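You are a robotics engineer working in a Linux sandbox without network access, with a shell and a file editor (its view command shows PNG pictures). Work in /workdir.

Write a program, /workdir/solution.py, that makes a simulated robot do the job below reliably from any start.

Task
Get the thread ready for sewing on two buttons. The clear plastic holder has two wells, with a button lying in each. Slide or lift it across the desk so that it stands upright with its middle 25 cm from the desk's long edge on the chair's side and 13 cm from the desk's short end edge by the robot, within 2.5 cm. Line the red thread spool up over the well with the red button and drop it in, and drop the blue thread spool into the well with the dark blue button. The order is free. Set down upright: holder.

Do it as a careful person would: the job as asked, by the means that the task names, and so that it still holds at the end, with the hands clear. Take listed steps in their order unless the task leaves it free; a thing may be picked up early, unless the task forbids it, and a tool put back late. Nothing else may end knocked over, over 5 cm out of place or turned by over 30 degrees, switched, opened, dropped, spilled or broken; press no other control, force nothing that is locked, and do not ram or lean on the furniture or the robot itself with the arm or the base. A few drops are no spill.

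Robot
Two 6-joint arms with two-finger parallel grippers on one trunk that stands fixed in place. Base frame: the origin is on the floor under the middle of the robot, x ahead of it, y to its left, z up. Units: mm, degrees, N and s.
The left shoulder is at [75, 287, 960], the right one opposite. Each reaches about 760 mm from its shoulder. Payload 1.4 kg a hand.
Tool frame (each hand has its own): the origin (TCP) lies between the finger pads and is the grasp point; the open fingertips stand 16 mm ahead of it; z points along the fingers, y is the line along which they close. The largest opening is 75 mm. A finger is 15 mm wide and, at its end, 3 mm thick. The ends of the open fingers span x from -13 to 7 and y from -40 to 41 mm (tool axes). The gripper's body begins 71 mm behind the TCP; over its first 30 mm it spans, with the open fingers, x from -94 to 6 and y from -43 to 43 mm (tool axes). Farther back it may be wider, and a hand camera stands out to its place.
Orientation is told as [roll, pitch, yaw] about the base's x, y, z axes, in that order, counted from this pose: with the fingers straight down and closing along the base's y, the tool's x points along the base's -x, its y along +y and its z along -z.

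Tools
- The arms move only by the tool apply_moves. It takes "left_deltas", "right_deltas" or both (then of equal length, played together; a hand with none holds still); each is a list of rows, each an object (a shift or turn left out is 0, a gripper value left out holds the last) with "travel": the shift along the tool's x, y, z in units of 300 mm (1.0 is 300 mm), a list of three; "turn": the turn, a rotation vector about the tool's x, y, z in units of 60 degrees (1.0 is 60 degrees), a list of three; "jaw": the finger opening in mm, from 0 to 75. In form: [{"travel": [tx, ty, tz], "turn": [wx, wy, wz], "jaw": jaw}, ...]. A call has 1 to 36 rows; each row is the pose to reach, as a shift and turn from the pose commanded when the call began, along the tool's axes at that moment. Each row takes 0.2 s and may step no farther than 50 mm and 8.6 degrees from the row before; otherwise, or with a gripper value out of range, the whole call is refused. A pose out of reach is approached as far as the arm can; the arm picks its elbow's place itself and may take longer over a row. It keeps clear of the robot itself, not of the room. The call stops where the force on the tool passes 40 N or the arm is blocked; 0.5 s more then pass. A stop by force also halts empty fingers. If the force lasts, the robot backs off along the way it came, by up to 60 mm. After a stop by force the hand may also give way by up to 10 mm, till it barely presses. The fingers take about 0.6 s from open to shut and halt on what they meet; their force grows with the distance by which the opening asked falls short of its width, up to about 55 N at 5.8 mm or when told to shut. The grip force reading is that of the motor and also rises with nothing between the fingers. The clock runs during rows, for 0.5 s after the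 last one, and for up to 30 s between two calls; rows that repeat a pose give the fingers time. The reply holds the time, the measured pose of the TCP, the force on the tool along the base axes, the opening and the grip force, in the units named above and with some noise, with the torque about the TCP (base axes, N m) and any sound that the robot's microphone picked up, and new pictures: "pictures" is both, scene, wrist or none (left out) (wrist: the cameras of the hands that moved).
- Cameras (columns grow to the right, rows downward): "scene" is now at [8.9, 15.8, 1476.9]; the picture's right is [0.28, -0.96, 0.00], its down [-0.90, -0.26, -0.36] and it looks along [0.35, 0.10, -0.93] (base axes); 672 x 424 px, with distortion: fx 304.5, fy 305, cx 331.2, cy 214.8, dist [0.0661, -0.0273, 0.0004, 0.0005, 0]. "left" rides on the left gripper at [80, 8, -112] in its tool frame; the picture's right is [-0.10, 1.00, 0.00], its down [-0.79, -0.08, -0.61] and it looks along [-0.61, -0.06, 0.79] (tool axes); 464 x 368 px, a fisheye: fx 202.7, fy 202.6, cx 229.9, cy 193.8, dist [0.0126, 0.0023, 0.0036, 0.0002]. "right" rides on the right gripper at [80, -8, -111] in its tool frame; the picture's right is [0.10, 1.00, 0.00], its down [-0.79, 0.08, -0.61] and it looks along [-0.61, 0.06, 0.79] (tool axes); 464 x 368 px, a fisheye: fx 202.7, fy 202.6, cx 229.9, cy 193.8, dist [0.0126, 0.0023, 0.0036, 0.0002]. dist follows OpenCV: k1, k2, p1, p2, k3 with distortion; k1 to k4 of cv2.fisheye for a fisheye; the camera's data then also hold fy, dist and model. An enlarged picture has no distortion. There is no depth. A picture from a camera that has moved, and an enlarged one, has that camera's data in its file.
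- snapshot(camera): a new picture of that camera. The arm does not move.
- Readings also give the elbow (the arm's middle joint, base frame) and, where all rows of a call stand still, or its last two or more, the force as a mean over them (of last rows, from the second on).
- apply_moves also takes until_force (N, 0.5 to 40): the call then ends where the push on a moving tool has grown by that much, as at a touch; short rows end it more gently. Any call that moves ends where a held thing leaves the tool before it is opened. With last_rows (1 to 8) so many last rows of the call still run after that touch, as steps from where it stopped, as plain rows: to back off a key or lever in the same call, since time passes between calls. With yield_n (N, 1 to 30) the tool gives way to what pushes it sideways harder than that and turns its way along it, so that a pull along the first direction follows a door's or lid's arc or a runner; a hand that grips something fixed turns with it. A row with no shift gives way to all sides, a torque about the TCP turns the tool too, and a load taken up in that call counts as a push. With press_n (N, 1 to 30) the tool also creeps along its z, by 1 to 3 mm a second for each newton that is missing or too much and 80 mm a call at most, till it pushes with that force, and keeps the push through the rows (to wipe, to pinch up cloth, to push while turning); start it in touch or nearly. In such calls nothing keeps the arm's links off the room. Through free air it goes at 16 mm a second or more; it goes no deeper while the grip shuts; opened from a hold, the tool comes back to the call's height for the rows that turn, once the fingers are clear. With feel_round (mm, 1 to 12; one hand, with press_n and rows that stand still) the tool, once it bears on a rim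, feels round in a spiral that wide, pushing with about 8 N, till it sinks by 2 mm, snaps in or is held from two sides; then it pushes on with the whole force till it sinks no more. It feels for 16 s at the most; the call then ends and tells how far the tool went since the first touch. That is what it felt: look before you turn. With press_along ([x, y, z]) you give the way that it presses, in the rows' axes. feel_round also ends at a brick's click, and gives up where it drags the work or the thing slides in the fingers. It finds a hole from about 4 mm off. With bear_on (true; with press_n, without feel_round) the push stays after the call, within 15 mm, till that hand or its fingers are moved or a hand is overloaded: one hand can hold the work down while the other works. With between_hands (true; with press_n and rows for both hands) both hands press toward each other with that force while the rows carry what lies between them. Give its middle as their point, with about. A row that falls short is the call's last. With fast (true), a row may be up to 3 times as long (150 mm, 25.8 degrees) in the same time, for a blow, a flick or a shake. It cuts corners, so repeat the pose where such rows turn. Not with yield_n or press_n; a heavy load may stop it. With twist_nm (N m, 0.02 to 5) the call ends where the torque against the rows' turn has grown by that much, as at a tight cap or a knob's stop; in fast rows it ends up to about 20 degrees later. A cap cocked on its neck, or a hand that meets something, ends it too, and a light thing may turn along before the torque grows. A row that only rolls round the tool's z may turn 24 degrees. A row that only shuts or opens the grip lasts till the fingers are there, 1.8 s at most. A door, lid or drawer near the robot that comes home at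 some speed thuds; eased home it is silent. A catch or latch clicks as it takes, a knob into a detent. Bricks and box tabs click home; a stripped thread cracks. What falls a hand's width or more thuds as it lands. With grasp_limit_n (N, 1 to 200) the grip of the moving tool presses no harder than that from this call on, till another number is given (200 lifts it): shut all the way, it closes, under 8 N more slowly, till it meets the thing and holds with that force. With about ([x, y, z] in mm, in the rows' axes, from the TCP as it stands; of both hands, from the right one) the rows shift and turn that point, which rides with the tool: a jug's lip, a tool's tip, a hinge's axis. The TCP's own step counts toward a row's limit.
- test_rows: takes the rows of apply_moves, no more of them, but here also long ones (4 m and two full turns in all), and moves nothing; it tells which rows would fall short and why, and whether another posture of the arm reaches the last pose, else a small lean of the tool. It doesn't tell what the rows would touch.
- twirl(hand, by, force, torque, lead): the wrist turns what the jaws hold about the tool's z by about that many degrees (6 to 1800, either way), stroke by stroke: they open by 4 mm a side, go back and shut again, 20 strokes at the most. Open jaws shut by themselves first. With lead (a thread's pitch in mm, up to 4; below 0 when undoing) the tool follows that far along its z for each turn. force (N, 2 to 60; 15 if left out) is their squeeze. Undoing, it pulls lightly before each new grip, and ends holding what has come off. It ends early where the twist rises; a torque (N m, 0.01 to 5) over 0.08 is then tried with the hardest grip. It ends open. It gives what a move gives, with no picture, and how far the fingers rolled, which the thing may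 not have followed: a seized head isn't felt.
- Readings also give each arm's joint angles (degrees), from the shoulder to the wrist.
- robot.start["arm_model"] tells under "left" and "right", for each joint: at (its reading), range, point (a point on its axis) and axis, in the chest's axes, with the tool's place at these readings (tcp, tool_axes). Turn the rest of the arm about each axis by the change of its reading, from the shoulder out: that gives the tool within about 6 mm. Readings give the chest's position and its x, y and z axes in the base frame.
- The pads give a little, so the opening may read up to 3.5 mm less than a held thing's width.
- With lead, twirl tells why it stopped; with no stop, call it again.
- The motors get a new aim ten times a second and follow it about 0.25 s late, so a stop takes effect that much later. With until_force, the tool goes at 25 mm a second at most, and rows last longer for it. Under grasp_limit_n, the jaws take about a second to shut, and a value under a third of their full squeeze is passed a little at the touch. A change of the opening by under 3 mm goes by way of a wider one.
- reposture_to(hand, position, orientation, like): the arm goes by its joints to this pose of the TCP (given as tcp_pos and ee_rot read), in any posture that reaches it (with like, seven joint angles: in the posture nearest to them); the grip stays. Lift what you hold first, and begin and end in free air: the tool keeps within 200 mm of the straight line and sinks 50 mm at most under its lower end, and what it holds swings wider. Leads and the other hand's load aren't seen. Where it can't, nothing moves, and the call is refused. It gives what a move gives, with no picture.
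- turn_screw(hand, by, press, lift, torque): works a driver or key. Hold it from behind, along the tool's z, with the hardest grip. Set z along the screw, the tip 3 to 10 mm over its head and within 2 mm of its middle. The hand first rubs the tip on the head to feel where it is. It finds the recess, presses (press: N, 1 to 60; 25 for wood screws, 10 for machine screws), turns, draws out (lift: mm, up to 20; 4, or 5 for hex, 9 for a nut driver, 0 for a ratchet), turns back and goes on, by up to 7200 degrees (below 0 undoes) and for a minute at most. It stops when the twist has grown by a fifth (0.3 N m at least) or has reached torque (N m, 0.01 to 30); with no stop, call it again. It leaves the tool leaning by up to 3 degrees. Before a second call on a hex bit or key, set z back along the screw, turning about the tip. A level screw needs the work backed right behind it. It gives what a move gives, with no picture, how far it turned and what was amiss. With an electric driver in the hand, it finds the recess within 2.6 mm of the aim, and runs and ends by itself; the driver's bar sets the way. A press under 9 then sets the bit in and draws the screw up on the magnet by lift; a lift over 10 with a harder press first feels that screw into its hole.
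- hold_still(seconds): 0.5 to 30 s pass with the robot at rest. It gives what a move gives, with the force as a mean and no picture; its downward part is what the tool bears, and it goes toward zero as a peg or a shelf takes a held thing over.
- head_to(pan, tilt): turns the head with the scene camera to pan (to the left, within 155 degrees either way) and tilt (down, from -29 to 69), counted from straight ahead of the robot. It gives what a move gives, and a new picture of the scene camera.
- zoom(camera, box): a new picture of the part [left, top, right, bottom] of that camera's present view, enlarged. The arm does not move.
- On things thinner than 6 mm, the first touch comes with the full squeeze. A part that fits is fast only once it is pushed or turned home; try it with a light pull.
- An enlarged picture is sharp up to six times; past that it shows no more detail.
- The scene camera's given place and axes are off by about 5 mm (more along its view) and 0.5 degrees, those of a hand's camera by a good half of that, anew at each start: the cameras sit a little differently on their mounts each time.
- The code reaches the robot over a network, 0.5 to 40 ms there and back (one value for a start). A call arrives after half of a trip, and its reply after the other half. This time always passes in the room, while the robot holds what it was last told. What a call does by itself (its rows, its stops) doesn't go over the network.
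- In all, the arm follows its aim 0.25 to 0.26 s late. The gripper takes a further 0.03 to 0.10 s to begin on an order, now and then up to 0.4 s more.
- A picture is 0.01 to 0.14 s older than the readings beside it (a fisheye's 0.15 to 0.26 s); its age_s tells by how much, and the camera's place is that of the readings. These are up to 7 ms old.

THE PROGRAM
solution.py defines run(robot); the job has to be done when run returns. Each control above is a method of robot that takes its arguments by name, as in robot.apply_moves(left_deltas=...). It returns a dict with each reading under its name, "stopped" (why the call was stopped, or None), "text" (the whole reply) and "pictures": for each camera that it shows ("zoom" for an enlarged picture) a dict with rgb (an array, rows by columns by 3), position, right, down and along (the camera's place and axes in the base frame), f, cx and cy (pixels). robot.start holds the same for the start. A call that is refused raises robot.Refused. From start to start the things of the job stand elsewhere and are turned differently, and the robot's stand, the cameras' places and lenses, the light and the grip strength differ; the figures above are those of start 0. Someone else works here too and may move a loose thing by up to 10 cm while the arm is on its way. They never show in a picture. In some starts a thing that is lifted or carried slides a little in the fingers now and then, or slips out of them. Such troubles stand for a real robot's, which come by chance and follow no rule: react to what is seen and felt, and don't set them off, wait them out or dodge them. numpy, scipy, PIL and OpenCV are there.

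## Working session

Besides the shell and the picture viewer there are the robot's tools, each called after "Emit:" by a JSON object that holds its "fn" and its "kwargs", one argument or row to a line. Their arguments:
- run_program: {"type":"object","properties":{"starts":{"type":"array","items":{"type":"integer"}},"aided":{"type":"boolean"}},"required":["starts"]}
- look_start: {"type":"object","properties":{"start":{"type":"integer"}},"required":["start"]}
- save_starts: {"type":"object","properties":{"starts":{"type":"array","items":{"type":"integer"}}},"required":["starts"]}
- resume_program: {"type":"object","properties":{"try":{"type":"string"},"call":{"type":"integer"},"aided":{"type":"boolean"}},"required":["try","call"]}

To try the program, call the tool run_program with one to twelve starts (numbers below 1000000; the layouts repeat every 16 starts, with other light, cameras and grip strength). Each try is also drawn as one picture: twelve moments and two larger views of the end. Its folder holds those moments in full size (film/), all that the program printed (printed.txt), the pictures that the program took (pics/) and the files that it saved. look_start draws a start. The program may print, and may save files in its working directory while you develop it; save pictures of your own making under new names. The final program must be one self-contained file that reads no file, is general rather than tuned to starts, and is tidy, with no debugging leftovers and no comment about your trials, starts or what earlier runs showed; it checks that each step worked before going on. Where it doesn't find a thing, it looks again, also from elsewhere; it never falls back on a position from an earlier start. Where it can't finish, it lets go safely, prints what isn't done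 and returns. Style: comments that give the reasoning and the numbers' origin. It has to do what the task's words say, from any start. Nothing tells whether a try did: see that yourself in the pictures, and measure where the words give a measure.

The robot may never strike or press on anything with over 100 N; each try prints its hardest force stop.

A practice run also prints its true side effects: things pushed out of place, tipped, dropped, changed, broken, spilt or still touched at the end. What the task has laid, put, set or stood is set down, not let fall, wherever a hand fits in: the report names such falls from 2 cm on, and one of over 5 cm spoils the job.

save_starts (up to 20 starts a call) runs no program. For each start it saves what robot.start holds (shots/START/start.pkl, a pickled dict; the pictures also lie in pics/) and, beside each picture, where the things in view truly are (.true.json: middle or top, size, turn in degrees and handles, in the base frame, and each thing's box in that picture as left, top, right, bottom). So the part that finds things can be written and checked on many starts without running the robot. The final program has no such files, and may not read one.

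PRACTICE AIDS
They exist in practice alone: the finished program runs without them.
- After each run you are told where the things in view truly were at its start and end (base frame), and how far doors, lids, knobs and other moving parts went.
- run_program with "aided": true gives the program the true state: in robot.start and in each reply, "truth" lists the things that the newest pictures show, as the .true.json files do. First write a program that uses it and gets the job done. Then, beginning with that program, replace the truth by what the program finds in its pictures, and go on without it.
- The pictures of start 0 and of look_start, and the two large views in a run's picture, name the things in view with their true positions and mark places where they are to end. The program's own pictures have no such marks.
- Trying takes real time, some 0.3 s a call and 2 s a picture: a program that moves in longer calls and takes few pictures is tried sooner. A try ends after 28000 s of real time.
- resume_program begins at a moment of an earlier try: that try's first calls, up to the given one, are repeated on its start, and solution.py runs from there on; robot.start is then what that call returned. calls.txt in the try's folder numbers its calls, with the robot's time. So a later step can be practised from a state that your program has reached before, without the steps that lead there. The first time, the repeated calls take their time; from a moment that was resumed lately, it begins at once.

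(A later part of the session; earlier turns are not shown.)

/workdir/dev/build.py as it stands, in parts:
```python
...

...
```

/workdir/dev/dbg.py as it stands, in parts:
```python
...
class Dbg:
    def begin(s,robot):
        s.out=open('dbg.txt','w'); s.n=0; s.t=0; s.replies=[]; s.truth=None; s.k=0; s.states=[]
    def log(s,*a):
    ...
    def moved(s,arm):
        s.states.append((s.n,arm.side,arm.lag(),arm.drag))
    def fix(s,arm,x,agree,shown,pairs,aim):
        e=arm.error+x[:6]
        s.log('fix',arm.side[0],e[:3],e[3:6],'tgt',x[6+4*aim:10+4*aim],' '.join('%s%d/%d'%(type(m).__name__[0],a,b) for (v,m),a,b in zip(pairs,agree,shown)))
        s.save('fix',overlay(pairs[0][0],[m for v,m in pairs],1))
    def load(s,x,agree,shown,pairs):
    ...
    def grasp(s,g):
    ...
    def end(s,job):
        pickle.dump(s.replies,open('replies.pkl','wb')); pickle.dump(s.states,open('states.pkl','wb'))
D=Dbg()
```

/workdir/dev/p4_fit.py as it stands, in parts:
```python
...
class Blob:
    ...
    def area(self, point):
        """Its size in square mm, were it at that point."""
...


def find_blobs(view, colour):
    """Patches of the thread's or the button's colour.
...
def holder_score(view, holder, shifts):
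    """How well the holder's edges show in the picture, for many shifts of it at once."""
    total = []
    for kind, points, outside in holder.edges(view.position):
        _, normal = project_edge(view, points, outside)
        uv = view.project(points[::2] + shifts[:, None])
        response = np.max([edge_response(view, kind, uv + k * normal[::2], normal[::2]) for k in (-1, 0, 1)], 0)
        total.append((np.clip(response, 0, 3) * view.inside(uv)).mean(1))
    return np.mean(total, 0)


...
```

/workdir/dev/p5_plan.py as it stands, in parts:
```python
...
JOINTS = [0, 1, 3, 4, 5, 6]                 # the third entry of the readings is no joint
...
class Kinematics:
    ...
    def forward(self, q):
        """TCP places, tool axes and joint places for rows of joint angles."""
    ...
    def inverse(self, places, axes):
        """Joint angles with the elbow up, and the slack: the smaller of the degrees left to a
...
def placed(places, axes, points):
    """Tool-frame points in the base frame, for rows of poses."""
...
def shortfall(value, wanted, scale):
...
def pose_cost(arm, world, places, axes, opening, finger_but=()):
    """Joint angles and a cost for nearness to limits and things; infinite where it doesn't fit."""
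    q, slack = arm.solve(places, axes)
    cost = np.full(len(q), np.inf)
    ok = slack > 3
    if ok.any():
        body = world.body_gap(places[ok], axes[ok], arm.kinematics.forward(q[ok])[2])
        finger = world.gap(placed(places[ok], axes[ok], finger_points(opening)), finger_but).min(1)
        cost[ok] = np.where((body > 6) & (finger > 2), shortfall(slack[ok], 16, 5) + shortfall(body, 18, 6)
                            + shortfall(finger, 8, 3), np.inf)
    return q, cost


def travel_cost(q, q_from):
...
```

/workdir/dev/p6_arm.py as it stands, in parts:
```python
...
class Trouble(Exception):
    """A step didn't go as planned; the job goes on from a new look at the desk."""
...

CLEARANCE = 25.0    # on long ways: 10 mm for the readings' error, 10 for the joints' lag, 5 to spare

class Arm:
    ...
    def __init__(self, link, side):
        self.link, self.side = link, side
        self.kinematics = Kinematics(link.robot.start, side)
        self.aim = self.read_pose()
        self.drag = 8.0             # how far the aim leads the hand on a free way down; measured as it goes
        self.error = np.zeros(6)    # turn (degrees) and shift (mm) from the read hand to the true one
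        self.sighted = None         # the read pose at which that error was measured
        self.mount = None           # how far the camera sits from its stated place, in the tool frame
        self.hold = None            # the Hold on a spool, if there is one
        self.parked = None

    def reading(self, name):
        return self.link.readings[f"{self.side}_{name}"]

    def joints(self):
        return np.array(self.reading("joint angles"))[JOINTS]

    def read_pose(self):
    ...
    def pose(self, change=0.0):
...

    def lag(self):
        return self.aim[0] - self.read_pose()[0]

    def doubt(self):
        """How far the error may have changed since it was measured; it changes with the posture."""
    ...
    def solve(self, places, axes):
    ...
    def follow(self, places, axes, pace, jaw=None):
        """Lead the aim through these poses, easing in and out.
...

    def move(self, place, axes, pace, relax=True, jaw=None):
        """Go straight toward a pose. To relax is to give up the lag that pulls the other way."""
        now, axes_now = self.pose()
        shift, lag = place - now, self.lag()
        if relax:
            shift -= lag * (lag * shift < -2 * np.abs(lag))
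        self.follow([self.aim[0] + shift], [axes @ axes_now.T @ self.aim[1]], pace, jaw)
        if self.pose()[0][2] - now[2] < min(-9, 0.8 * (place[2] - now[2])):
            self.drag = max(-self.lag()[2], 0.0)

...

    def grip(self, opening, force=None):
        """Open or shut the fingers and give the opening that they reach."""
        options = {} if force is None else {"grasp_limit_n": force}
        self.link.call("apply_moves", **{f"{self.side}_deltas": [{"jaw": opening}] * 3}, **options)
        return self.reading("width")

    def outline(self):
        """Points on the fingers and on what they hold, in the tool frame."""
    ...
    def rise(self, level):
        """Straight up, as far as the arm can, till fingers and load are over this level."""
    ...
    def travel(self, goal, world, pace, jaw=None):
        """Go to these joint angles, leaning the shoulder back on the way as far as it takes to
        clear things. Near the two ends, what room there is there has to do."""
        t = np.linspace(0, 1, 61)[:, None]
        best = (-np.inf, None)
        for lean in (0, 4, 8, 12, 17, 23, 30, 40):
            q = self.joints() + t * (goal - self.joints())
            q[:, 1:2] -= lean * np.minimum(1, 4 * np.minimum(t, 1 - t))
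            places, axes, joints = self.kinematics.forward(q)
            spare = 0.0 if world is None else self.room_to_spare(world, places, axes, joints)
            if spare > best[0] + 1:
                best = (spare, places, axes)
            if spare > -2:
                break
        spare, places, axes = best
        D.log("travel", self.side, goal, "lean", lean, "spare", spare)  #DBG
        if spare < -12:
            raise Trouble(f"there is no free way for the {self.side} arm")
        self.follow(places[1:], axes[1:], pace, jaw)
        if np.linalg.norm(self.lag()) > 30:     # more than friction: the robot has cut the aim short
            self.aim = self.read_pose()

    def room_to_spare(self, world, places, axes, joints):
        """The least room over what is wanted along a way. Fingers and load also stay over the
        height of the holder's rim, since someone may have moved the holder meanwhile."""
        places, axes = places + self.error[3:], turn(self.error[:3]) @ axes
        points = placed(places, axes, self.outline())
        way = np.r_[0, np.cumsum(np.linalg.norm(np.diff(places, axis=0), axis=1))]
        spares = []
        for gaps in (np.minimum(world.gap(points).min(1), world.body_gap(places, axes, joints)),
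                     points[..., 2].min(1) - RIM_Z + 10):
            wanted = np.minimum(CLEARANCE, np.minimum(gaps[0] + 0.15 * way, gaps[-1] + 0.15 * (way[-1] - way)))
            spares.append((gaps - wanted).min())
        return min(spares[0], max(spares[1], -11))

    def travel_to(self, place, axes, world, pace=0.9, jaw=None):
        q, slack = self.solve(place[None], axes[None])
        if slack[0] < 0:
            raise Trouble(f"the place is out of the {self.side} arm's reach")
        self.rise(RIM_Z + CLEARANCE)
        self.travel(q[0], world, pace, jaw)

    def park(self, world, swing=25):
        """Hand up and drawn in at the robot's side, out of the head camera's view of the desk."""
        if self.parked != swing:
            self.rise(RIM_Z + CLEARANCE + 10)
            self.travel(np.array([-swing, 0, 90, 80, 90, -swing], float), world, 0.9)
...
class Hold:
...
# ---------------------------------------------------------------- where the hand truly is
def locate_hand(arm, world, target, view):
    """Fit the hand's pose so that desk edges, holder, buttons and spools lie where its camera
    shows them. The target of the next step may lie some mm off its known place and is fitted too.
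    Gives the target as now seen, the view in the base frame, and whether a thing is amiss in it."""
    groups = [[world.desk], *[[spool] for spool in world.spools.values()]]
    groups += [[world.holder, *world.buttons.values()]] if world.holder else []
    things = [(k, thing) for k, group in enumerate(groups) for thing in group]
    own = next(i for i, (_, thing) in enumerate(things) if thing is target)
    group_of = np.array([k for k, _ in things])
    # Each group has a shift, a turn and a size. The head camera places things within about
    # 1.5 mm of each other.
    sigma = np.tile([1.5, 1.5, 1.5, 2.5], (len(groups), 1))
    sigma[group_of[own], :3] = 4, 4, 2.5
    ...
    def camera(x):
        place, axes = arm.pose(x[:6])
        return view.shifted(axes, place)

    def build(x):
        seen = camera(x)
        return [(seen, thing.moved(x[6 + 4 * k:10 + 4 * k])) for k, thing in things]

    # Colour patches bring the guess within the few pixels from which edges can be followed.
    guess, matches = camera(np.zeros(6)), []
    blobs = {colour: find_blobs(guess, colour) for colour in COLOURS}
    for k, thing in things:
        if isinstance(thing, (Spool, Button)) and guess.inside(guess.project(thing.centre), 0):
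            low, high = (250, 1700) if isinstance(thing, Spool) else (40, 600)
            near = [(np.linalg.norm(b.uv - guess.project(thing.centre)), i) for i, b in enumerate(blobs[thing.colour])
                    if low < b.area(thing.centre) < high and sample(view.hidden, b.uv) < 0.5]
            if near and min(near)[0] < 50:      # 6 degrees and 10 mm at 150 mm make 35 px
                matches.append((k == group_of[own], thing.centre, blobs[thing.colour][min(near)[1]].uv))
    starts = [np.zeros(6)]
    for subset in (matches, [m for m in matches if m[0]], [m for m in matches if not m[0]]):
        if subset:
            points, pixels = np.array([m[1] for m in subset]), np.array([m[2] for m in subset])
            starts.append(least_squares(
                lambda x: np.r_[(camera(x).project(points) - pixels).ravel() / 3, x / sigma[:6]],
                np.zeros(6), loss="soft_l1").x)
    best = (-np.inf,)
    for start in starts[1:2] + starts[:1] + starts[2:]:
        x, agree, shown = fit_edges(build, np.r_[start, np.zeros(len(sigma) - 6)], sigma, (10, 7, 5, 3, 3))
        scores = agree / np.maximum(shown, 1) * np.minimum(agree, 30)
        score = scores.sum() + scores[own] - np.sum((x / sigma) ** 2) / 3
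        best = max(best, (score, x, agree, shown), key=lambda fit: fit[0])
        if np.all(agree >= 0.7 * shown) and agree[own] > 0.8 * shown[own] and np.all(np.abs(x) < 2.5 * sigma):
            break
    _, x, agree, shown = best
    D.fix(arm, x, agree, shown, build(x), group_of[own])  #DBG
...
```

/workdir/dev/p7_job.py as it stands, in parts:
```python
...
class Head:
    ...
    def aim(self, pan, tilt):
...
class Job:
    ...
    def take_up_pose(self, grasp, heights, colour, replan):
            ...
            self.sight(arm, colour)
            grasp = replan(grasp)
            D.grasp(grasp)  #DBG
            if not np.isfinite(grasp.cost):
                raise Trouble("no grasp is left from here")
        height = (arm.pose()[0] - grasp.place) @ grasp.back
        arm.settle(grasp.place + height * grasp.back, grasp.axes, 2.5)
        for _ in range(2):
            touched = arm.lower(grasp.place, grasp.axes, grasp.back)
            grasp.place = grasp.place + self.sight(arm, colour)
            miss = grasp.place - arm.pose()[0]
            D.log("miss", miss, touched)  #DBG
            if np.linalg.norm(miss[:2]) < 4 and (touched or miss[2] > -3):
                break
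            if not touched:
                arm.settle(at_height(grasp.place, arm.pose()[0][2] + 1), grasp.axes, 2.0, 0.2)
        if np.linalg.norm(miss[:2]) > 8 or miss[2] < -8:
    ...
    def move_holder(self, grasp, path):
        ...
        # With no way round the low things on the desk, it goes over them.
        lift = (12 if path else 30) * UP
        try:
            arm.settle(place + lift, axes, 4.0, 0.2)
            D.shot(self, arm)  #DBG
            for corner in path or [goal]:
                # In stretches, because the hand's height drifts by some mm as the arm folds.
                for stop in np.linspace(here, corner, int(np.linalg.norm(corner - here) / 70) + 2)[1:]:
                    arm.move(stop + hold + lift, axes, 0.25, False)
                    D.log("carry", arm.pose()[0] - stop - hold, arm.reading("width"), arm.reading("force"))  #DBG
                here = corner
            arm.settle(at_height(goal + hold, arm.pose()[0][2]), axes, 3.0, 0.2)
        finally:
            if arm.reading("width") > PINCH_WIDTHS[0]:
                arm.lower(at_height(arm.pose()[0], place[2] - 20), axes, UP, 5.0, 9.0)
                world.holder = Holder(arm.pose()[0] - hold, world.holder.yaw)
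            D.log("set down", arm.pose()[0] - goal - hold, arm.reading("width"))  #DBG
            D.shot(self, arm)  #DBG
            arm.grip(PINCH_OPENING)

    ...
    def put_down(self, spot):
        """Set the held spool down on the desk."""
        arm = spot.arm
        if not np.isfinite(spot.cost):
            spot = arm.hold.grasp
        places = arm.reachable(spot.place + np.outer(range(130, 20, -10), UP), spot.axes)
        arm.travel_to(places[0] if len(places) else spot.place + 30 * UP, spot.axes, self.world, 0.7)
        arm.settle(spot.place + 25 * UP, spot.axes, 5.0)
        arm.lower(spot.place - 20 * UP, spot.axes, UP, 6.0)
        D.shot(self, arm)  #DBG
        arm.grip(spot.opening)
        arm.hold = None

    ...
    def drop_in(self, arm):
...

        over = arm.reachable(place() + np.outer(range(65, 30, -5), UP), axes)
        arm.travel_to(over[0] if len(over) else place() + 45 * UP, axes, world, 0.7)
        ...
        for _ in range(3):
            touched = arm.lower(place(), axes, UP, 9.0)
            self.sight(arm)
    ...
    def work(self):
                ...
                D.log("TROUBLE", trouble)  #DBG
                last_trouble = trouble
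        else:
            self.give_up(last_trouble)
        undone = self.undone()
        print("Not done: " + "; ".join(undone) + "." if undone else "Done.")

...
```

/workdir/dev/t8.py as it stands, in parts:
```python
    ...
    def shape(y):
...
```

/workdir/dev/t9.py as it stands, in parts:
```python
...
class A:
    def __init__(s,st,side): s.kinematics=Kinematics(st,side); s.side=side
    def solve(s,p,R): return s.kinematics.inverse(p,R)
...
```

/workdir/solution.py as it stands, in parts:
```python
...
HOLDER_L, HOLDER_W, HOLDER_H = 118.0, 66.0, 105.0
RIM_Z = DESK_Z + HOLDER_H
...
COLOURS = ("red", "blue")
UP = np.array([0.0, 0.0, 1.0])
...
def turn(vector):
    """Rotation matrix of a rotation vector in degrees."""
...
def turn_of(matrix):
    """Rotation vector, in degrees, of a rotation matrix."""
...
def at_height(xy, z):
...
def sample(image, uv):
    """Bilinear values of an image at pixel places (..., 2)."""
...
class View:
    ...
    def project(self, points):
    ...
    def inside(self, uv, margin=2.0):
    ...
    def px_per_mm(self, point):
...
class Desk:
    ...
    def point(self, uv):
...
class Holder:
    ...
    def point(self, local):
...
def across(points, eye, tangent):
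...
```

View /tmp/lag.png

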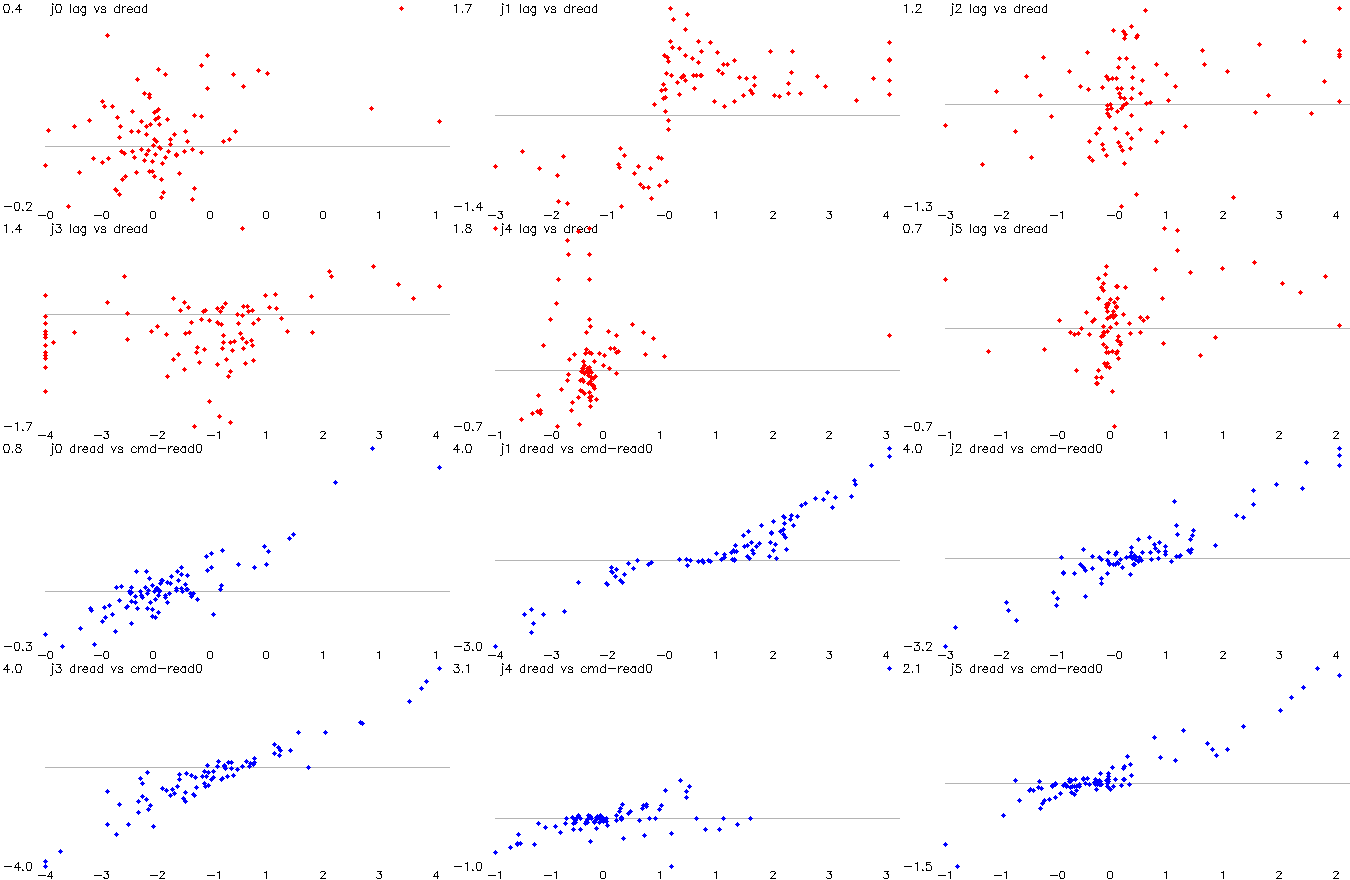

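```bash
cd /workdir/dev; cat > ed.py <<'EOF'
def sub(fn,a,b,n=1):
    s=open(fn).read(); assert s.count(a)==n,(fn,a,s.count(a)); open(fn,'w').write(s.replace(a,b))
def between(fn,a,b,new):
    s=open(fn).read(); assert s.count(a)==1,(fn,a,s.count(a)); i=s.index(a); j=s.index(b,i); open(fn,'w').write(s[:i]+new+s[j:])
EOF
python3 - <<'EOF'
from ed import *
F='p6_arm.py'
sub(F,'''CLEARANCE = 25.0 ''','''FRICTION = np.array([0.1, 0.7, 0.3, 0.2, 0.2, 0.3])     # degrees by which each joint trails its aim, as a rule
CLEARANCE = 25.0 ''')
sub(F,'''        self.drag = 8.0             # how far the aim leads the hand on a free way down; measured as it goes
''','''        self.leads = np.array([-FRICTION, FRICTION])    # for a joint that turns back, and on; learnt as it goes
''')
sub(F,'''        self.parked = None

    def reading''','''        self.unlucky = []           # the hand's axes where a step has failed
        self.parked = None

    def reading''')
sub(F,'''    def joints(self):
        return np.array(self.reading("joint angles"))[JOINTS]
''','''    def joints(self, pose=None):
        place, axes = pose or self.read_pose()
        return self.kinematics.inverse(place[None], axes[None])[0][0]
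''')
sub(F,'''    def lag(self):
        return self.aim[0] - self.read_pose()[0]

''','')
between(F,'    def move(self','    def grip(','''    def move(self, place, axes, pace, insist=False, learn=True, jaw=None):
        """Go straight to a pose, each joint being aimed as far beyond it as it is known to trail.
        To insist is to keep any larger lead that a joint has gathered by sticking.
        Gives by how many mm the aim ends lower than friction explains."""
        start, goal = self.joints(), self.solve(place[None], axes[None])[0][0]
        way, (back, on) = goal - start, self.leads
        usual = (on + back) / 2 + (on - back) / 2 * np.tanh(way / 0.3)
        lead = self.joints(self.aim) - start
        lead = np.where(insist & ((lead - usual) * way > 0), lead, usual)
        self.follow(*self.kinematics.forward(np.array([start + lead, goal + lead]))[:2], pace, jaw)
        reached = self.joints()
        if learn:
            turned = np.array([reached - start < -1, reached - start > 1])
            self.leads += 0.25 * turned * np.clip(goal + lead - reached - self.leads, -1, 1)
        return self.kinematics.forward((reached + usual)[None])[0][0, 2] - self.aim[0][2]

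    def settle(self, place, axes, tolerance, pace=0.4, jaw=None):
        """In free air: the soft joints stop some mm off; ask for the rest till the readings agree."""
        for attempt in range(6):
            now, axes_now = self.pose()
            if np.linalg.norm(place - now) < tolerance and np.linalg.norm(turn_of(axes @ axes_now.T)) < 1.8:
                return
            self.move(place, axes, pace, attempt > 0, jaw=jaw)
        if np.linalg.norm(place - self.pose()[0]) > 12:
            raise Trouble(f"the {self.side} hand doesn't get where it is sent")

    def lower(self, place, axes, back, stride, beyond=0.0):
        """Go down along -back to a pose, or so far beyond it, unless something bears the hand
        before that; tells whether it does. Friction hides a light touch from the force reading,
        but the hand then falls behind its aim. The arm gives about 2 mm a newton, and its joints
        stick by up to 7 mm at random: so much is a touch where one is due, twice that elsewhere."""
        for attempt in range(20):
            height = (self.pose()[0] - place) @ back
            if height + beyond < 1.5:
                break
            step = min(height + beyond, stride)
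            push = self.move(place + (height - step) * back, axes, 0.2, attempt > 0, False)
            sunk = height - (self.pose()[0] - place) @ back
            D.pushes.append((D.n, height, step, sunk, push))  #DBG
            if sunk < 0.5 * step and push > (7 if height - sunk < 9 else 14):
                self.follow([self.aim[0] + (push - 2) * UP], [self.aim[1]], 0.2)
                D.log("touch", self.side, "height", height - sunk)  #DBG
                return True
        return False

''')
sub(F,'''            places, axes, joints = self.kinematics.forward(q)
            spare = 0.0 if world is None else self.room_to_spare(world, places, axes, joints)
            if spare > best[0] + 1:
                best = (spare, places, axes)
''','''            spare = 0.0 if world is None else self.room_to_spare(world, q)
            if spare > best[0] + 1:
                best = (spare, q)
''')
sub(F,'spare, places, axes = best','spare, q = best')
sub(F,'''        self.follow(places[1:], axes[1:], pace, jaw)
        if np.linalg.norm(self.lag()) > 30:     # more than friction: the robot has cut the aim short
            self.aim = self.read_pose()
''','''        self.follow(*self.kinematics.forward(q[1:] + self.leads.mean(0))[:2], pace, jaw)
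        if np.linalg.norm(self.aim[0] - self.read_pose()[0]) > 30:     # no friction: the robot has cut the aim short
            self.aim = self.read_pose()
''')
sub(F,'def room_to_spare(self, world, places, axes, joints):','def room_to_spare(self, world, q):')
sub(F,'''        places, axes = places + self.error[3:], turn(self.error[:3]) @ axes
        points = placed(places, axes, self.outline())''','''        places, axes, joints = self.kinematics.forward(q)
        places, axes = places + self.error[3:], turn(self.error[:3]) @ axes
        points = placed(places, axes, self.outline())''')
# half of the error is forgotten on a long way
sub(F,'''        best = (-np.inf, None)
        for lean in''','''        best = (-np.inf, None)
        for lean in''')
sub(F,'''        q, slack = self.solve(place[None], axes[None])
        if slack[0] < 0:
            raise Trouble(f"the place is out of the {self.side} arm's reach")
        self.rise(RIM_Z + CLEARANCE)
''','''        self.rise(RIM_Z + CLEARANCE)
        if np.linalg.norm(turn_of(axes @ self.pose()[1].T)) > 45:
            self.error = self.error / 2     # play in the wrist falls to the other side as the hand turns
        q, slack = self.solve(place[None], axes[None])
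        if slack[0] < -3:
            raise Trouble(f"the place is out of the {self.side} arm's reach")
''')
between(F,'    # Colour patches bring the guess','    best = (-np.inf,)','''    starts = []
    for matches in rough_matches(camera(np.zeros(6)), [thing for _, thing in things], groups[group_of[own]]):
        points, pixels = np.array([m[0] for m in matches]), np.array([m[1] for m in matches])
        starts.append(least_squares(lambda x: np.r_[(camera(x).project(points) - pixels).ravel() / 3, x / sigma[:6]],
                                    np.zeros(6), loss="soft_l1").x)
    starts.insert(1, np.zeros(6))
''')
sub(F,'for start in starts[1:2] + starts[:1] + starts[2:]:','for start in starts:')
sub(F,'''def locate_hand(arm, world, target, view):''','''def rough_matches(view, things, targets):
    """Sets of (point, pixel) that may bring a guess of the camera's pose within the few pixels from
    which edges can be followed. An error of 6 degrees and 10 mm at 150 mm makes 35 px."""
    blobs = {colour: find_blobs(view, colour) for colour in COLOURS}
    own, others = [], []
    for thing in things:
        if isinstance(thing, (Spool, Button)) and view.inside(view.project(thing.centre), 0):
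            low, high = (250, 1700) if isinstance(thing, Spool) else (40, 600)
            pixels = [blob.uv for blob in blobs[thing.colour]
                      if low < blob.area(thing.centre) < high and sample(view.hidden, blob.uv) < 0.5]
            misses = [np.linalg.norm(uv - view.project(thing.centre)) for uv in pixels]
            if min(misses, default=99) < 50:
                (own if thing in targets else others).append((thing.centre, pixels[np.argmin(misses)]))
    sets = [own + others, own, others] if own and others else [own + others]
    holder = targets[0]
    if isinstance(holder, Holder):      # the best places for its outline, shifted across the line of sight
        middle = holder.point([0, 0, 0.75 * HOLDER_H])
        side = across(middle, view.position, view.axes[1])
        offsets = np.arange(-40, 41, 2.5) / view.px_per_mm(middle)
        shifts = np.stack(np.meshgrid(offsets, offsets), -1) @ [side, across(middle, view.position, side)]
        score = holder_score(view, holder, shifts.reshape(-1, 3)).reshape(shifts.shape[:2])
        peaks = score == ndimage.maximum_filter(score, 5)
        sets += [[(middle, view.project(middle + shift))] for shift in shifts[peaks][np.argsort(-score[peaks])[:4]]]
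    return [matches for matches in sets if matches]


def locate_hand(arm, world, target, view):''')
sub(F,'''    groups = [[world.desk], *''','''    D.before(arm, world, target, view)  #DBG
    groups = [[world.desk], *''')
sub('p4_fit.py','''        total.append((np.clip(response, 0, 3) * view.inside(uv)).mean(1))''','''        total.append((np.clip(response, 0, 3) * view.inside(uv) * (1 - sample(view.hidden, uv))).mean(1))''')
sub('p5_plan.py','''                            + shortfall(finger, 8, 3), np.inf)
''','''                            + shortfall(finger, 8, 3), np.inf)
    for failed in arm.unlucky:      # after a failure, rather try from another side
        cost += 1.5 * np.exp(-(np.linalg.norm(turn_of(axes @ failed.T), axis=-1) / 20) ** 2)
''')
J='p7_job.py'
sub(J,'arm.lower(grasp.place, grasp.axes, grasp.back)','arm.lower(grasp.place, grasp.axes, grasp.back, 12)')
sub(J,'arm.move(stop + hold + lift, axes, 0.25, False)','arm.move(stop + hold + lift, axes, 0.25)')
sub(J,'arm.lower(at_height(arm.pose()[0], place[2] - 20), axes, UP, 5.0, 9.0)','arm.lower(at_height(arm.pose()[0], place[2]), axes, UP, 5, 20)')
sub(J,'arm.lower(spot.place - 20 * UP, spot.axes, UP, 6.0)','arm.lower(spot.place, spot.axes, UP, 6, 20)')
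sub(J,'arm.lower(place(), axes, UP, 9.0)','arm.lower(place(), axes, UP, 9)')
sub(J,'''                last_trouble = trouble
''','''                last_trouble = trouble
                for arm in self.arms:
                    arm.unlucky += [] if arm.parked else [arm.pose()[1]]
''')
sub('dbg.py',"s.states=[]","s.states=[]; s.pushes=[]; s.fixes=[]; pickle.dump({k:v for k,v in robot.start.items() if k!='pictures'},open('start.pkl','wb'))")
sub('dbg.py',"s.states.append((s.n,arm.side,arm.lag(),arm.drag))","s.states.append((s.n,arm.side,arm.aim[0]-arm.read_pose()[0],arm.leads.copy()))")
sub('dbg.py',"pickle.dump(s.states,open('states.pkl','wb'))","pickle.dump((s.states,s.pushes,s.fixes),open('states.pkl','wb'))")
sub('dbg.py',"    def fix(s,","""    def before(s,arm,w,target,view):
        if not hasattr(s,'out'): return
        sp=lambda p:(p.colour,p.centre,p.axis)
        s.fixes.append(dict(n=s.n,side=arm.side,error=arm.error.copy(),mount=arm.mount,sighted=arm.sighted,hold=arm.hold and (sp(arm.hold.first),sp(arm.hold.spool)),
            desk=(w.desk.corner,w.desk.yaw),holder=w.holder and (w.holder.centre,w.holder.yaw),buttons={c:b.centre for c,b in w.buttons.items()},spools=[sp(p) for p in w.spools.values()],
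            target=getattr(target,'colour',type(target).__name__)))
    def fix(s,""")
sub('t9.py',"s.side=side","s.side=side; s.unlucky=[]")
EOF
python3 build.py; cat > mock.py <<'EOF'
# replays a recorded try offline as far as the calls are of the same kind: catches crashes cheaply
import sys,pickle,cv2,os,runpy,numpy as np
run=sys.argv[1]; R=pickle.load(open(f'/workdir/runs/{run}/replies.pkl','rb'))
class Robot:
    class Refused(Exception): pass
    def __init__(s):
        f=f'/workdir/runs/{run}/start.pkl'
        s.start=pickle.load(open(f if os.path.exists(f) else '/workdir/shots/0/start.pkl','rb')); s.i=0; s.last=s.start
    def __getattr__(s,name):
        def call(**a):
            if name!='apply_moves':
                while s.i<len(R) and R[s.i][0]!=name: s.i+=1
            elif s.i<len(R) and R[s.i][0]!=name: return {**s.last,'pictures':{},'stopped':None}
            if s.i>=len(R): raise SystemExit('end of record')
            r=dict(R[s.i][2]); s.i+=1
            r['pictures']={c:{**p,'rgb':cv2.imdecode(p['rgb'],1)} for c,p in r['pictures'].items()}
            if 'left_tcp_pos' in r: s.last=r
            return r
        return call
os.makedirs('/tmp/mock',exist_ok=True); os.chdir('/tmp/mock')
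runpy.run_path('/workdir/solution.py')['run'](Robot())
EOF
timeout 280 python3 mock.py 008_start0 2>&1 | tail -5;  grep -E "fix|TROUBLE" /tmp/mock/dbg.txt | cut -c1-150 | head -20
```

```text
1701 lines
Giving up: the left hand doesn't get where it is sent.
While letting go: the left hand doesn't get where it is sent.
While letting go: the left hand doesn't get where it is sent.
While letting go: the left hand doesn't get where it is sent.
Not done: the blue spool isn't seen in the well with its button.
  8  15.5 fix r [-1.2  1.9 -4.7] [-0.9 -8.1  1.7] tgt [1.6 2.  0.1 0. ] D57/57 S32/32 S32/32 H84/84 B20/20 B9/20
 12  20.9 fix r [-1.1  2.  -4.5] [-1.1 -7.2  0.7] tgt [ 0.1  0.  -0.2  0. ] D49/49 S32/32 S17/17 H81/81 B20/20 B12/20
 18  30.5 fix r [-1.1  2.3 -4.4] [-1.7 -7.6  0.4] tgt [-0.1 -0.1  0.2  0. ] D44/44 S30/32 S0/0 H50/70 B20/20 B13/20
 20  34.5 fix r [-1.1  2.1 -4.4] [-1.7 -8.   2. ] tgt [ 0.5  2.6 -0.7  0. ] D43/43 S30/32 S28/32 H65/72 B7/20 B9/20
 47  75.3 fix l [-2.2 -1.6 -0.1] [3.7 0.8 6.4] tgt [-0.2  0.2 -0.2  0.3] D56/60 S32/32 S32/32 H80/96 B20/20 B14/20
 49  78.2 fix l [-2.4 -1.6 -0.2] [4.5 0.6 6.2] tgt [-0.1 -0.1 -0.1  0.4] D26/33 S32/32 S32/32 H76/78 B20/20 B20/20
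 51  80.7 fix l [-2.3 -1.5 -0.2] [ 4.7 -0.   6.3] tgt [0.2 0.  0.1 0.7] D19/24 S32/32 S32/32 H43/44 B20/20 B17/20
 56  86.6 fix l [-2.1 -1.8 -0.4] [ 4.7 -0.3  6.4] tgt [-0.1  0.1 -0.   0.5] D13/13 S32/32 S32/32 H32/32 B20/20 B17/20
 63  99.6 fix l [-1.2  2.2  0.3] [-1.1  2.9 -5.5] tgt [-0.3  1.6  1.3  0. ] D17/18 S28/32 H74/79 B11/14 B14/20
 65 102.1 fix l [-0.3  2.5  0.5] [-0.5  2.6 -4.2] tgt [ 0.7  1.1 -2.3  0. ] D12/17 S31/32 H69/73 B20/20 B19/20
 72 110.8 fix l [-0.3  2.5 -0.4] [ 0.1  2.9 -5.8] tgt [ 0.8  0.3 -0.3  0. ] D17/18 S29/32 H75/78 B20/20 B17/20
 90 128.4 fix l [-1.8 -0.7 -0.9] [1.2 2.3 5.6] tgt [-0.6  0.5  1.1 -2.8] D52/58 S31/32 H79/84 B17/20
 92 131.3 fix l [-2.  -0.8 -0.8] [1.5 2.2 5.6] tgt [-0.1  0.2  1.1 -3.3] D24/26 S32/32 H79/79 B17/20
 94 133.7 fix l [-1.9 -0.9 -0.7] [2.  2.5 6.4] tgt [ 0.3  0.6  0.5 -3.1] D3/3 S31/32 H50/50 B16/20
101 140.1 fix l [-1.7 -1.  -0.7] [1.9 2.8 6.5] tgt [ 0.5  0.1  0.2 -3.1] D0/0 S32/32 H44/44 B17/20
101 140.1 TROUBLE the fingers don't get to their place
116 156.8 fix l [-1.9 -0.6 -0.9] [1.5 1.6 5.6] tgt [-0.7  0.1  0.4 -3.3] D55/62 S32/32 H78/84 B17/20
123 159.4 fix l [-1.7 -0.8 -0.8] [1.1 1.7 5.9] tgt [-0.3  0.2  0.1 -3. ] D24/24 S32/32 H76/76 B15/20
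130 161.6 fix l [-1.8 -0.9 -0.8] [0.9 1.4 7.1] tgt [ 0.4  0.7  0.5 -3.2] D4/4 S32/32 H51/51 B18/20
136 167.6 TROUBLE the left hand doesn't get where it is sent
```

Emit:
{"fn": "run_program", "kwargs": {
  "starts": [0,2,6,7],
  "aided": true
}}

```text
start 0: the program ran to its end; ended at 184 s after 105 calls; force stops 0; side effects: none; picture: runs/009_start0/film.png
truly, at the start (base frame, mm): case holder middle [500.0, -86.0, 787.0], turned -45.0 degrees; sewing desk right end top [474.0, 163.0, 735.0], turned -45.0 degrees; thread spool middle [460.0, 177.0, 750.0], turned -60.0 degrees; case holder first cell top [479.0, -65.0, 739.0], turned -45.0 degrees; thread spool middle [552.0, 85.0, 750.0], turned -60.0 degrees; case holder second cell top [521.0, -106.0, 739.0], turned -45.0 degrees; coat button middle [479.0, -65.0, 741.0], turned -45.0 degrees
truly, at the end (base frame, mm): case holder middle [426.0, 34.0, 787.0], turned -45.0 degrees; sewing desk right end top [474.0, 163.0, 735.0], turned -45.0 degrees; thread spool middle [412.0, 66.0, 771.0], turned 35.0 degrees; case holder first cell top [405.0, 55.0, 739.0], turned -45.0 degrees; thread spool middle [448.0, 12.0, 771.0], turned 24.0 degrees; case holder second cell top [447.0, 14.0, 739.0], turned -45.0 degrees; handwheel middle [653.0, 335.0, 957.0], turned to -0.0 degrees (shut 0.0, open 360.0); bobbin winder latch middle [672.0, 354.0, 1027.0], slid to 0.0 (shut 0.0, open 7.0); bobbin winder shaft middle [691.0, 373.0, 1023.0], turned to -0.0 degrees (shut 0.0, open 360.0); sewing machine power switch middle [641.0, 360.0, 821.0], slid to -0.0 (shut 0.0, open 10.0)
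truly, parts that move: handwheel turns from 0 (shut) to 360 (open) degrees: -0 at the start, -0 to -0 on the way, -0 at the end; bobbin winder latch slides from 0 (shut) to 7 (open) mm: 0 at the start, 0 to 0 on the way, 0 at the end; sewing machine power switch slides from 0 (shut) to 10 (open) mm: -0 at the start, -0 to -0 on the way, -0 at the end; bobbin winder shaft turns from 0 (shut) to 360 (open) degrees: -0 at the start, -0 to -0 on the way, -0 at the end; dot stitch key slides from 0 (shut) to 2 (open) mm: -0 at the start, -0 to -0 on the way, -0 at the end; button stitch key slides from 0 (shut) to 2 (open) mm: -0 at the start, -0 to -0 on the way, -0 at the end; cross stitch key slides from 0 (shut) to 2 (open) mm: -0 at the start, -0 to -0 on the way, -0 at the end; speed slider slides from 0 (shut) to 58 (open) mm: 0 at the start, 0 to 0 on the way, 0 at the end
Done.

start 2: the program ran to its end; ended at 346 s after 182 calls; force stops 0; side effects: none; picture: runs/009_start2/film.png
truly, at the start (base frame, mm): case holder middle [472.0, -67.0, 787.0], turned -45.0 degrees; sewing desk right end top [544.0, 163.0, 735.0], turned -45.0 degrees; thread spool middle [530.0, 177.0, 750.0], turned -60.0 degrees; case holder first cell top [451.0, -46.0, 739.0], turned -45.0 degrees; thread spool middle [622.0, 85.0, 750.0], turned -60.0 degrees; case holder second cell top [493.0, -88.0, 739.0], turned -45.0 degrees; coat button middle [451.0, -46.0, 741.0], turned -45.0 degrees
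truly, at the end (base frame, mm): case holder middle [497.0, 36.0, 787.0], turned -45.0 degrees; sewing desk right end top [544.0, 163.0, 735.0], turned -45.0 degrees; thread spool middle [477.0, 53.0, 771.0], turned 78.0 degrees; case holder first cell top [477.0, 57.0, 739.0], turned -45.0 degrees; thread spool middle [509.0, 14.0, 771.0], turned 36.0 degrees; case holder second cell top [518.0, 15.0, 739.0], turned -45.0 degrees; handwheel middle [724.0, 335.0, 957.0], turned to -0.0 degrees (shut 0.0, open 360.0)
truly, parts that move: handwheel turns from 0 (shut) to 360 (open) degrees: -0 at the start, -0 to -0 on the way, -0 at the end; sewing machine power switch slides from 0 (shut) to 10 (open) mm: -0 at the start, -0 to -0 on the way, -0 at the end; bobbin winder latch slides from 0 (shut) to 7 (open) mm: 0 at the start, 0 to 0 on the way, 0 at the end; bobbin winder shaft turns from 0 (shut) to 360 (open) degrees: -0 at the start, -0 to -0 on the way, -0 at the end; speed slider slides from 0 (shut) to 58 (open) mm: 0 at the start, 0 to 0 on the way, 0 at the end; dot stitch key slides from 0 (shut) to 2 (open) mm: -0 at the start, -0 to -0 on the way, -0 at the end; button stitch key slides from 0 (shut) to 2 (open) mm: -0 at the start, -0 to -0 on the way, -0 at the end; cross stitch key slides from 0 (shut) to 2 (open) mm: -0 at the start, -0 to -0 on the way, -0 at the end
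Done.

start 6: the program ran to its end; ended at 291 s after 161 calls; force stops 0; side effects: none; picture: runs/009_start6/film.png
truly, at the start (base frame, mm): case holder middle [680.0, -270.0, 787.0], turned -45.0 degrees; sewing desk right end top [544.0, 92.0, 735.0], turned -45.0 degrees; thread spool middle [530.0, 106.0, 750.0], turned -60.0 degrees; case holder first cell top [659.0, -249.0, 739.0], turned -45.0 degrees; thread spool middle [622.0, 14.0, 750.0], turned -60.0 degrees; case holder second cell top [701.0, -291.0, 739.0], turned -45.0 degrees; handwheel middle [724.0, 264.0, 957.0], turned to -0.0 degrees (shut 0.0, open 360.0); bobbin winder latch middle [743.0, 284.0, 1027.0], slid to 0.0 (shut 0.0, open 7.0)
truly, at the end (base frame, mm): case holder middle [499.0, -28.0, 787.0], turned -44.0 degrees; sewing desk right end top [544.0, 92.0, 735.0], turned -45.0 degrees; thread spool middle [481.0, -12.0, 771.0], turned -154.0 degrees; case holder first cell top [478.0, -8.0, 739.0], turned -44.0 degrees; thread spool middle [517.0, -64.0, 771.0], turned 49.0 degrees; case holder second cell top [520.0, -49.0, 739.0], turned -44.0 degrees
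truly, parts that move: handwheel turns from 0 (shut) to 360 (open) degrees: -0 at the start, -0 to -0 on the way, -0 at the end; bobbin winder latch slides from 0 (shut) to 7 (open) mm: 0 at the start, 0 to 0 on the way, 0 at the end; sewing machine power switch slides from 0 (shut) to 10 (open) mm: -0 at the start, -0 to -0 on the way, -0 at the end; bobbin winder shaft turns from 0 (shut) to 360 (open) degrees: -0 at the start, -0 to -0 on the way, -0 at the end; speed slider slides from 0 (shut) to 58 (open) mm: 0 at the start, 0 to 0 on the way, 0 at the end; dot stitch key slides from 0 (shut) to 2 (open) mm: -0 at the start, -0 to -0 on the way, -0 at the end; button stitch key slides from 0 (shut) to 2 (open) mm: -0 at the start, -0 to -0 on the way, -0 at the end; cross stitch key slides from 0 (shut) to 2 (open) mm: -0 at the start, -0 to -0 on the way, -0 at the end
Done.

start 7: the program ran to its end; ended at 318 s after 186 calls; force stops 0; side effects: none; picture: runs/009_start7/film.png
truly, at the start (base frame, mm): case holder middle [672.0, -18.0, 787.0], turned -45.0 degrees; sewing desk right end top [544.0, 163.0, 735.0], turned -45.0 degrees; thread spool middle [530.0, 177.0, 750.0], turned -60.0 degrees; case holder first cell top [651.0, 2.0, 739.0], turned -45.0 degrees; thread spool middle [622.0, 85.0, 750.0], turned -60.0 degrees; case holder second cell top [693.0, -39.0, 739.0], turned -45.0 degrees
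truly, at the end (base frame, mm): case holder middle [496.0, 44.0, 787.0], turned -45.0 degrees; sewing desk right end top [544.0, 163.0, 735.0], turned -45.0 degrees; thread spool middle [470.0, 65.0, 771.0], turned 66.0 degrees; case holder first cell top [475.0, 65.0, 739.0], turned -45.0 degrees; thread spool middle [524.0, 18.0, 771.0], turned -180.0 degrees; case holder second cell top [517.0, 23.0, 739.0], turned -45.0 degrees; handwheel middle [724.0, 335.0, 957.0], turned to -0.0 degrees (shut 0.0, open 360.0)
truly, parts that move: handwheel turns from 0 (shut) to 360 (open) degrees: -0 at the start, -0 to -0 on the way, -0 at the end; sewing machine power switch slides from 0 (shut) to 10 (open) mm: -0 at the start, -0 to -0 on the way, -0 at the end; bobbin winder latch slides from 0 (shut) to 7 (open) mm: 0 at the start, 0 to 0 on the way, 0 at the end; bobbin winder shaft turns from 0 (shut) to 360 (open) degrees: -0 at the start, -0 to -0 on the way, -0 at the end; speed slider slides from 0 (shut) to 58 (open) mm: 0 at the start, 0 to 0 on the way, 0 at the end; dot stitch key slides from 0 (shut) to 2 (open) mm: -0 at the start, -0 to -0 on the way, -0 at the end; button stitch key slides from 0 (shut) to 2 (open) mm: -0 at the start, -0 to -0 on the way, -0 at the end; cross stitch key slides from 0 (shut) to 2 (open) mm: -0 at the start, -0 to -0 on the way, -0 at the end
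Done.
```

```bash
cd /workdir/runs; for d in 009_*; do echo $d; grep -E "TROUBLE|STOP|TEXT|touch|miss|width|set down" $d/dbg.txt | cut -c1-110 | sed 's/  */ /g' | head -40; done
```

```text
009_start0
 18 40.5 miss [-0.2 1.9 1.1] False
 19 48.9 pinch width 2.70 33.50
 31 66.2 touch right height 1.20
 31 66.2 set down [-1. -1.5 1.5] 2.70
 50 97.8 miss [-1.1 -0.4 0. ] False
 51 100.4 spool width 29.10 31.30
 62 119.0 release miss [ 0.2 -0.5 2.9] 4.62 False
 83 151.8 miss [ 0.2 0.2 -0.6] False
 84 154.1 spool width 29.40 31.70
 96 173.3 release miss [4.4 1.4 3.4] 0.81 False
 99 175.6 TEXT [heard: thud]
009_start2
 15 33.6 miss [0.5 1.4 2.3] False
 16 42.2 pinch width 2.60 43.50
 29 65.2 touch right height 1.70
 29 65.2 set down [-0.4 -0.9 1.9] 2.60
 42 88.3 TEXT [left hand out of reach, approached as far as the arm can: row 2 (row 2: joint 4 at its end (1 
 43 89.3 TEXT [left hand out of reach, approached as far as the arm can: row 2 (row 2: joint 4 at its end (1 
 44 90.2 TEXT [left hand out of reach, approached as far as the arm can: row 2 (row 2: joint 4 at its end (1 
 45 91.0 TEXT [left hand out of reach, approached as far as the arm can: row 1 (row 1: joint 4 at its end (1 
 57 114.7 TROUBLE the hand's camera doesn't show the thing where it was
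 82 158.7 miss [-0.5 -1. -0.2] False
 83 161.2 spool width 29.70 30.00
 97 190.5 release miss [ 1. -0.8 0. ] 0.29 False
119 232.6 miss [ 3.7 -3. 0.5] False
123 236.9 miss [ 1.6 -1.5 -0.4] False
124 239.7 spool width 55.10 30.90
136 273.0 touch left height -3.20
155 302.9 miss [-1.6 -2. -1.2] False
156 305.1 spool width 28.70 30.60
173 334.6 release miss [ 1.3 -2.3 2.8] 1.29 False
009_start6
 18 30.3 miss [1. 1.2 3.7] False
 19 39.1 pinch width 2.40 36.50
 41 82.5 touch right height -1.00
 41 82.5 set down [ 1.6 1. -0.5] 2.40
 68 122.5 touch left height 1.65
 69 122.5 miss [ 0.4 -0.1 -1.8] True
 70 125.3 spool width 29.80 30.50
 82 147.1 release miss [-7.2 -4.4 3.2] 0.78 False
 87 156.8 release miss [-2.3 -0.8 -0.3] 0.60 False
 90 161.8 TEXT [heard: thud]
107 199.0 miss [ 1.1 -1.3 -0.6] False
108 202.3 spool width 56.50 34.50
119 228.2 touch left height -2.30
138 255.4 miss [ 0.8 -0.7 0.5] False
139 257.9 spool width 28.60 34.10
152 279.9 release miss [-3.1 -2.1 0.3] 2.56 False
155 282.3 TEXT [heard: thud]
009_start7
 14 29.8 TROUBLE the right hand doesn't get where it is sent
 31 59.5 miss [-0.2 -0.6 -0.3] False
 32 62.5 pinch width 2.70 52.30
 54 97.2 touch left height -1.50
 54 97.2 set down [ 1.5 -0.3 -0.7] 2.70
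 75 131.7 touch left height 1.47
 76 131.7 miss [-2.1 0.6 -1.9] True
 77 134.1 spool width 29.30 31.50
 90 157.5 release miss [ 2.8 -0.2 5. ] 4.23 False
111 198.4 miss [ 2.6 -2.5 0.3] False
112 201.1 spool width 56.40 30.50
123 225.5 touch left height -1.80
145 254.0 miss [ 0.7 -0.2 -2.1] False
146 256.4 spool width 29.00 30.70
160 278.6 TROUBLE the blue spool doesn't show between the fingers as it should
177 307.5 release miss [1.2 0.6 1.8] 0.61 False
```

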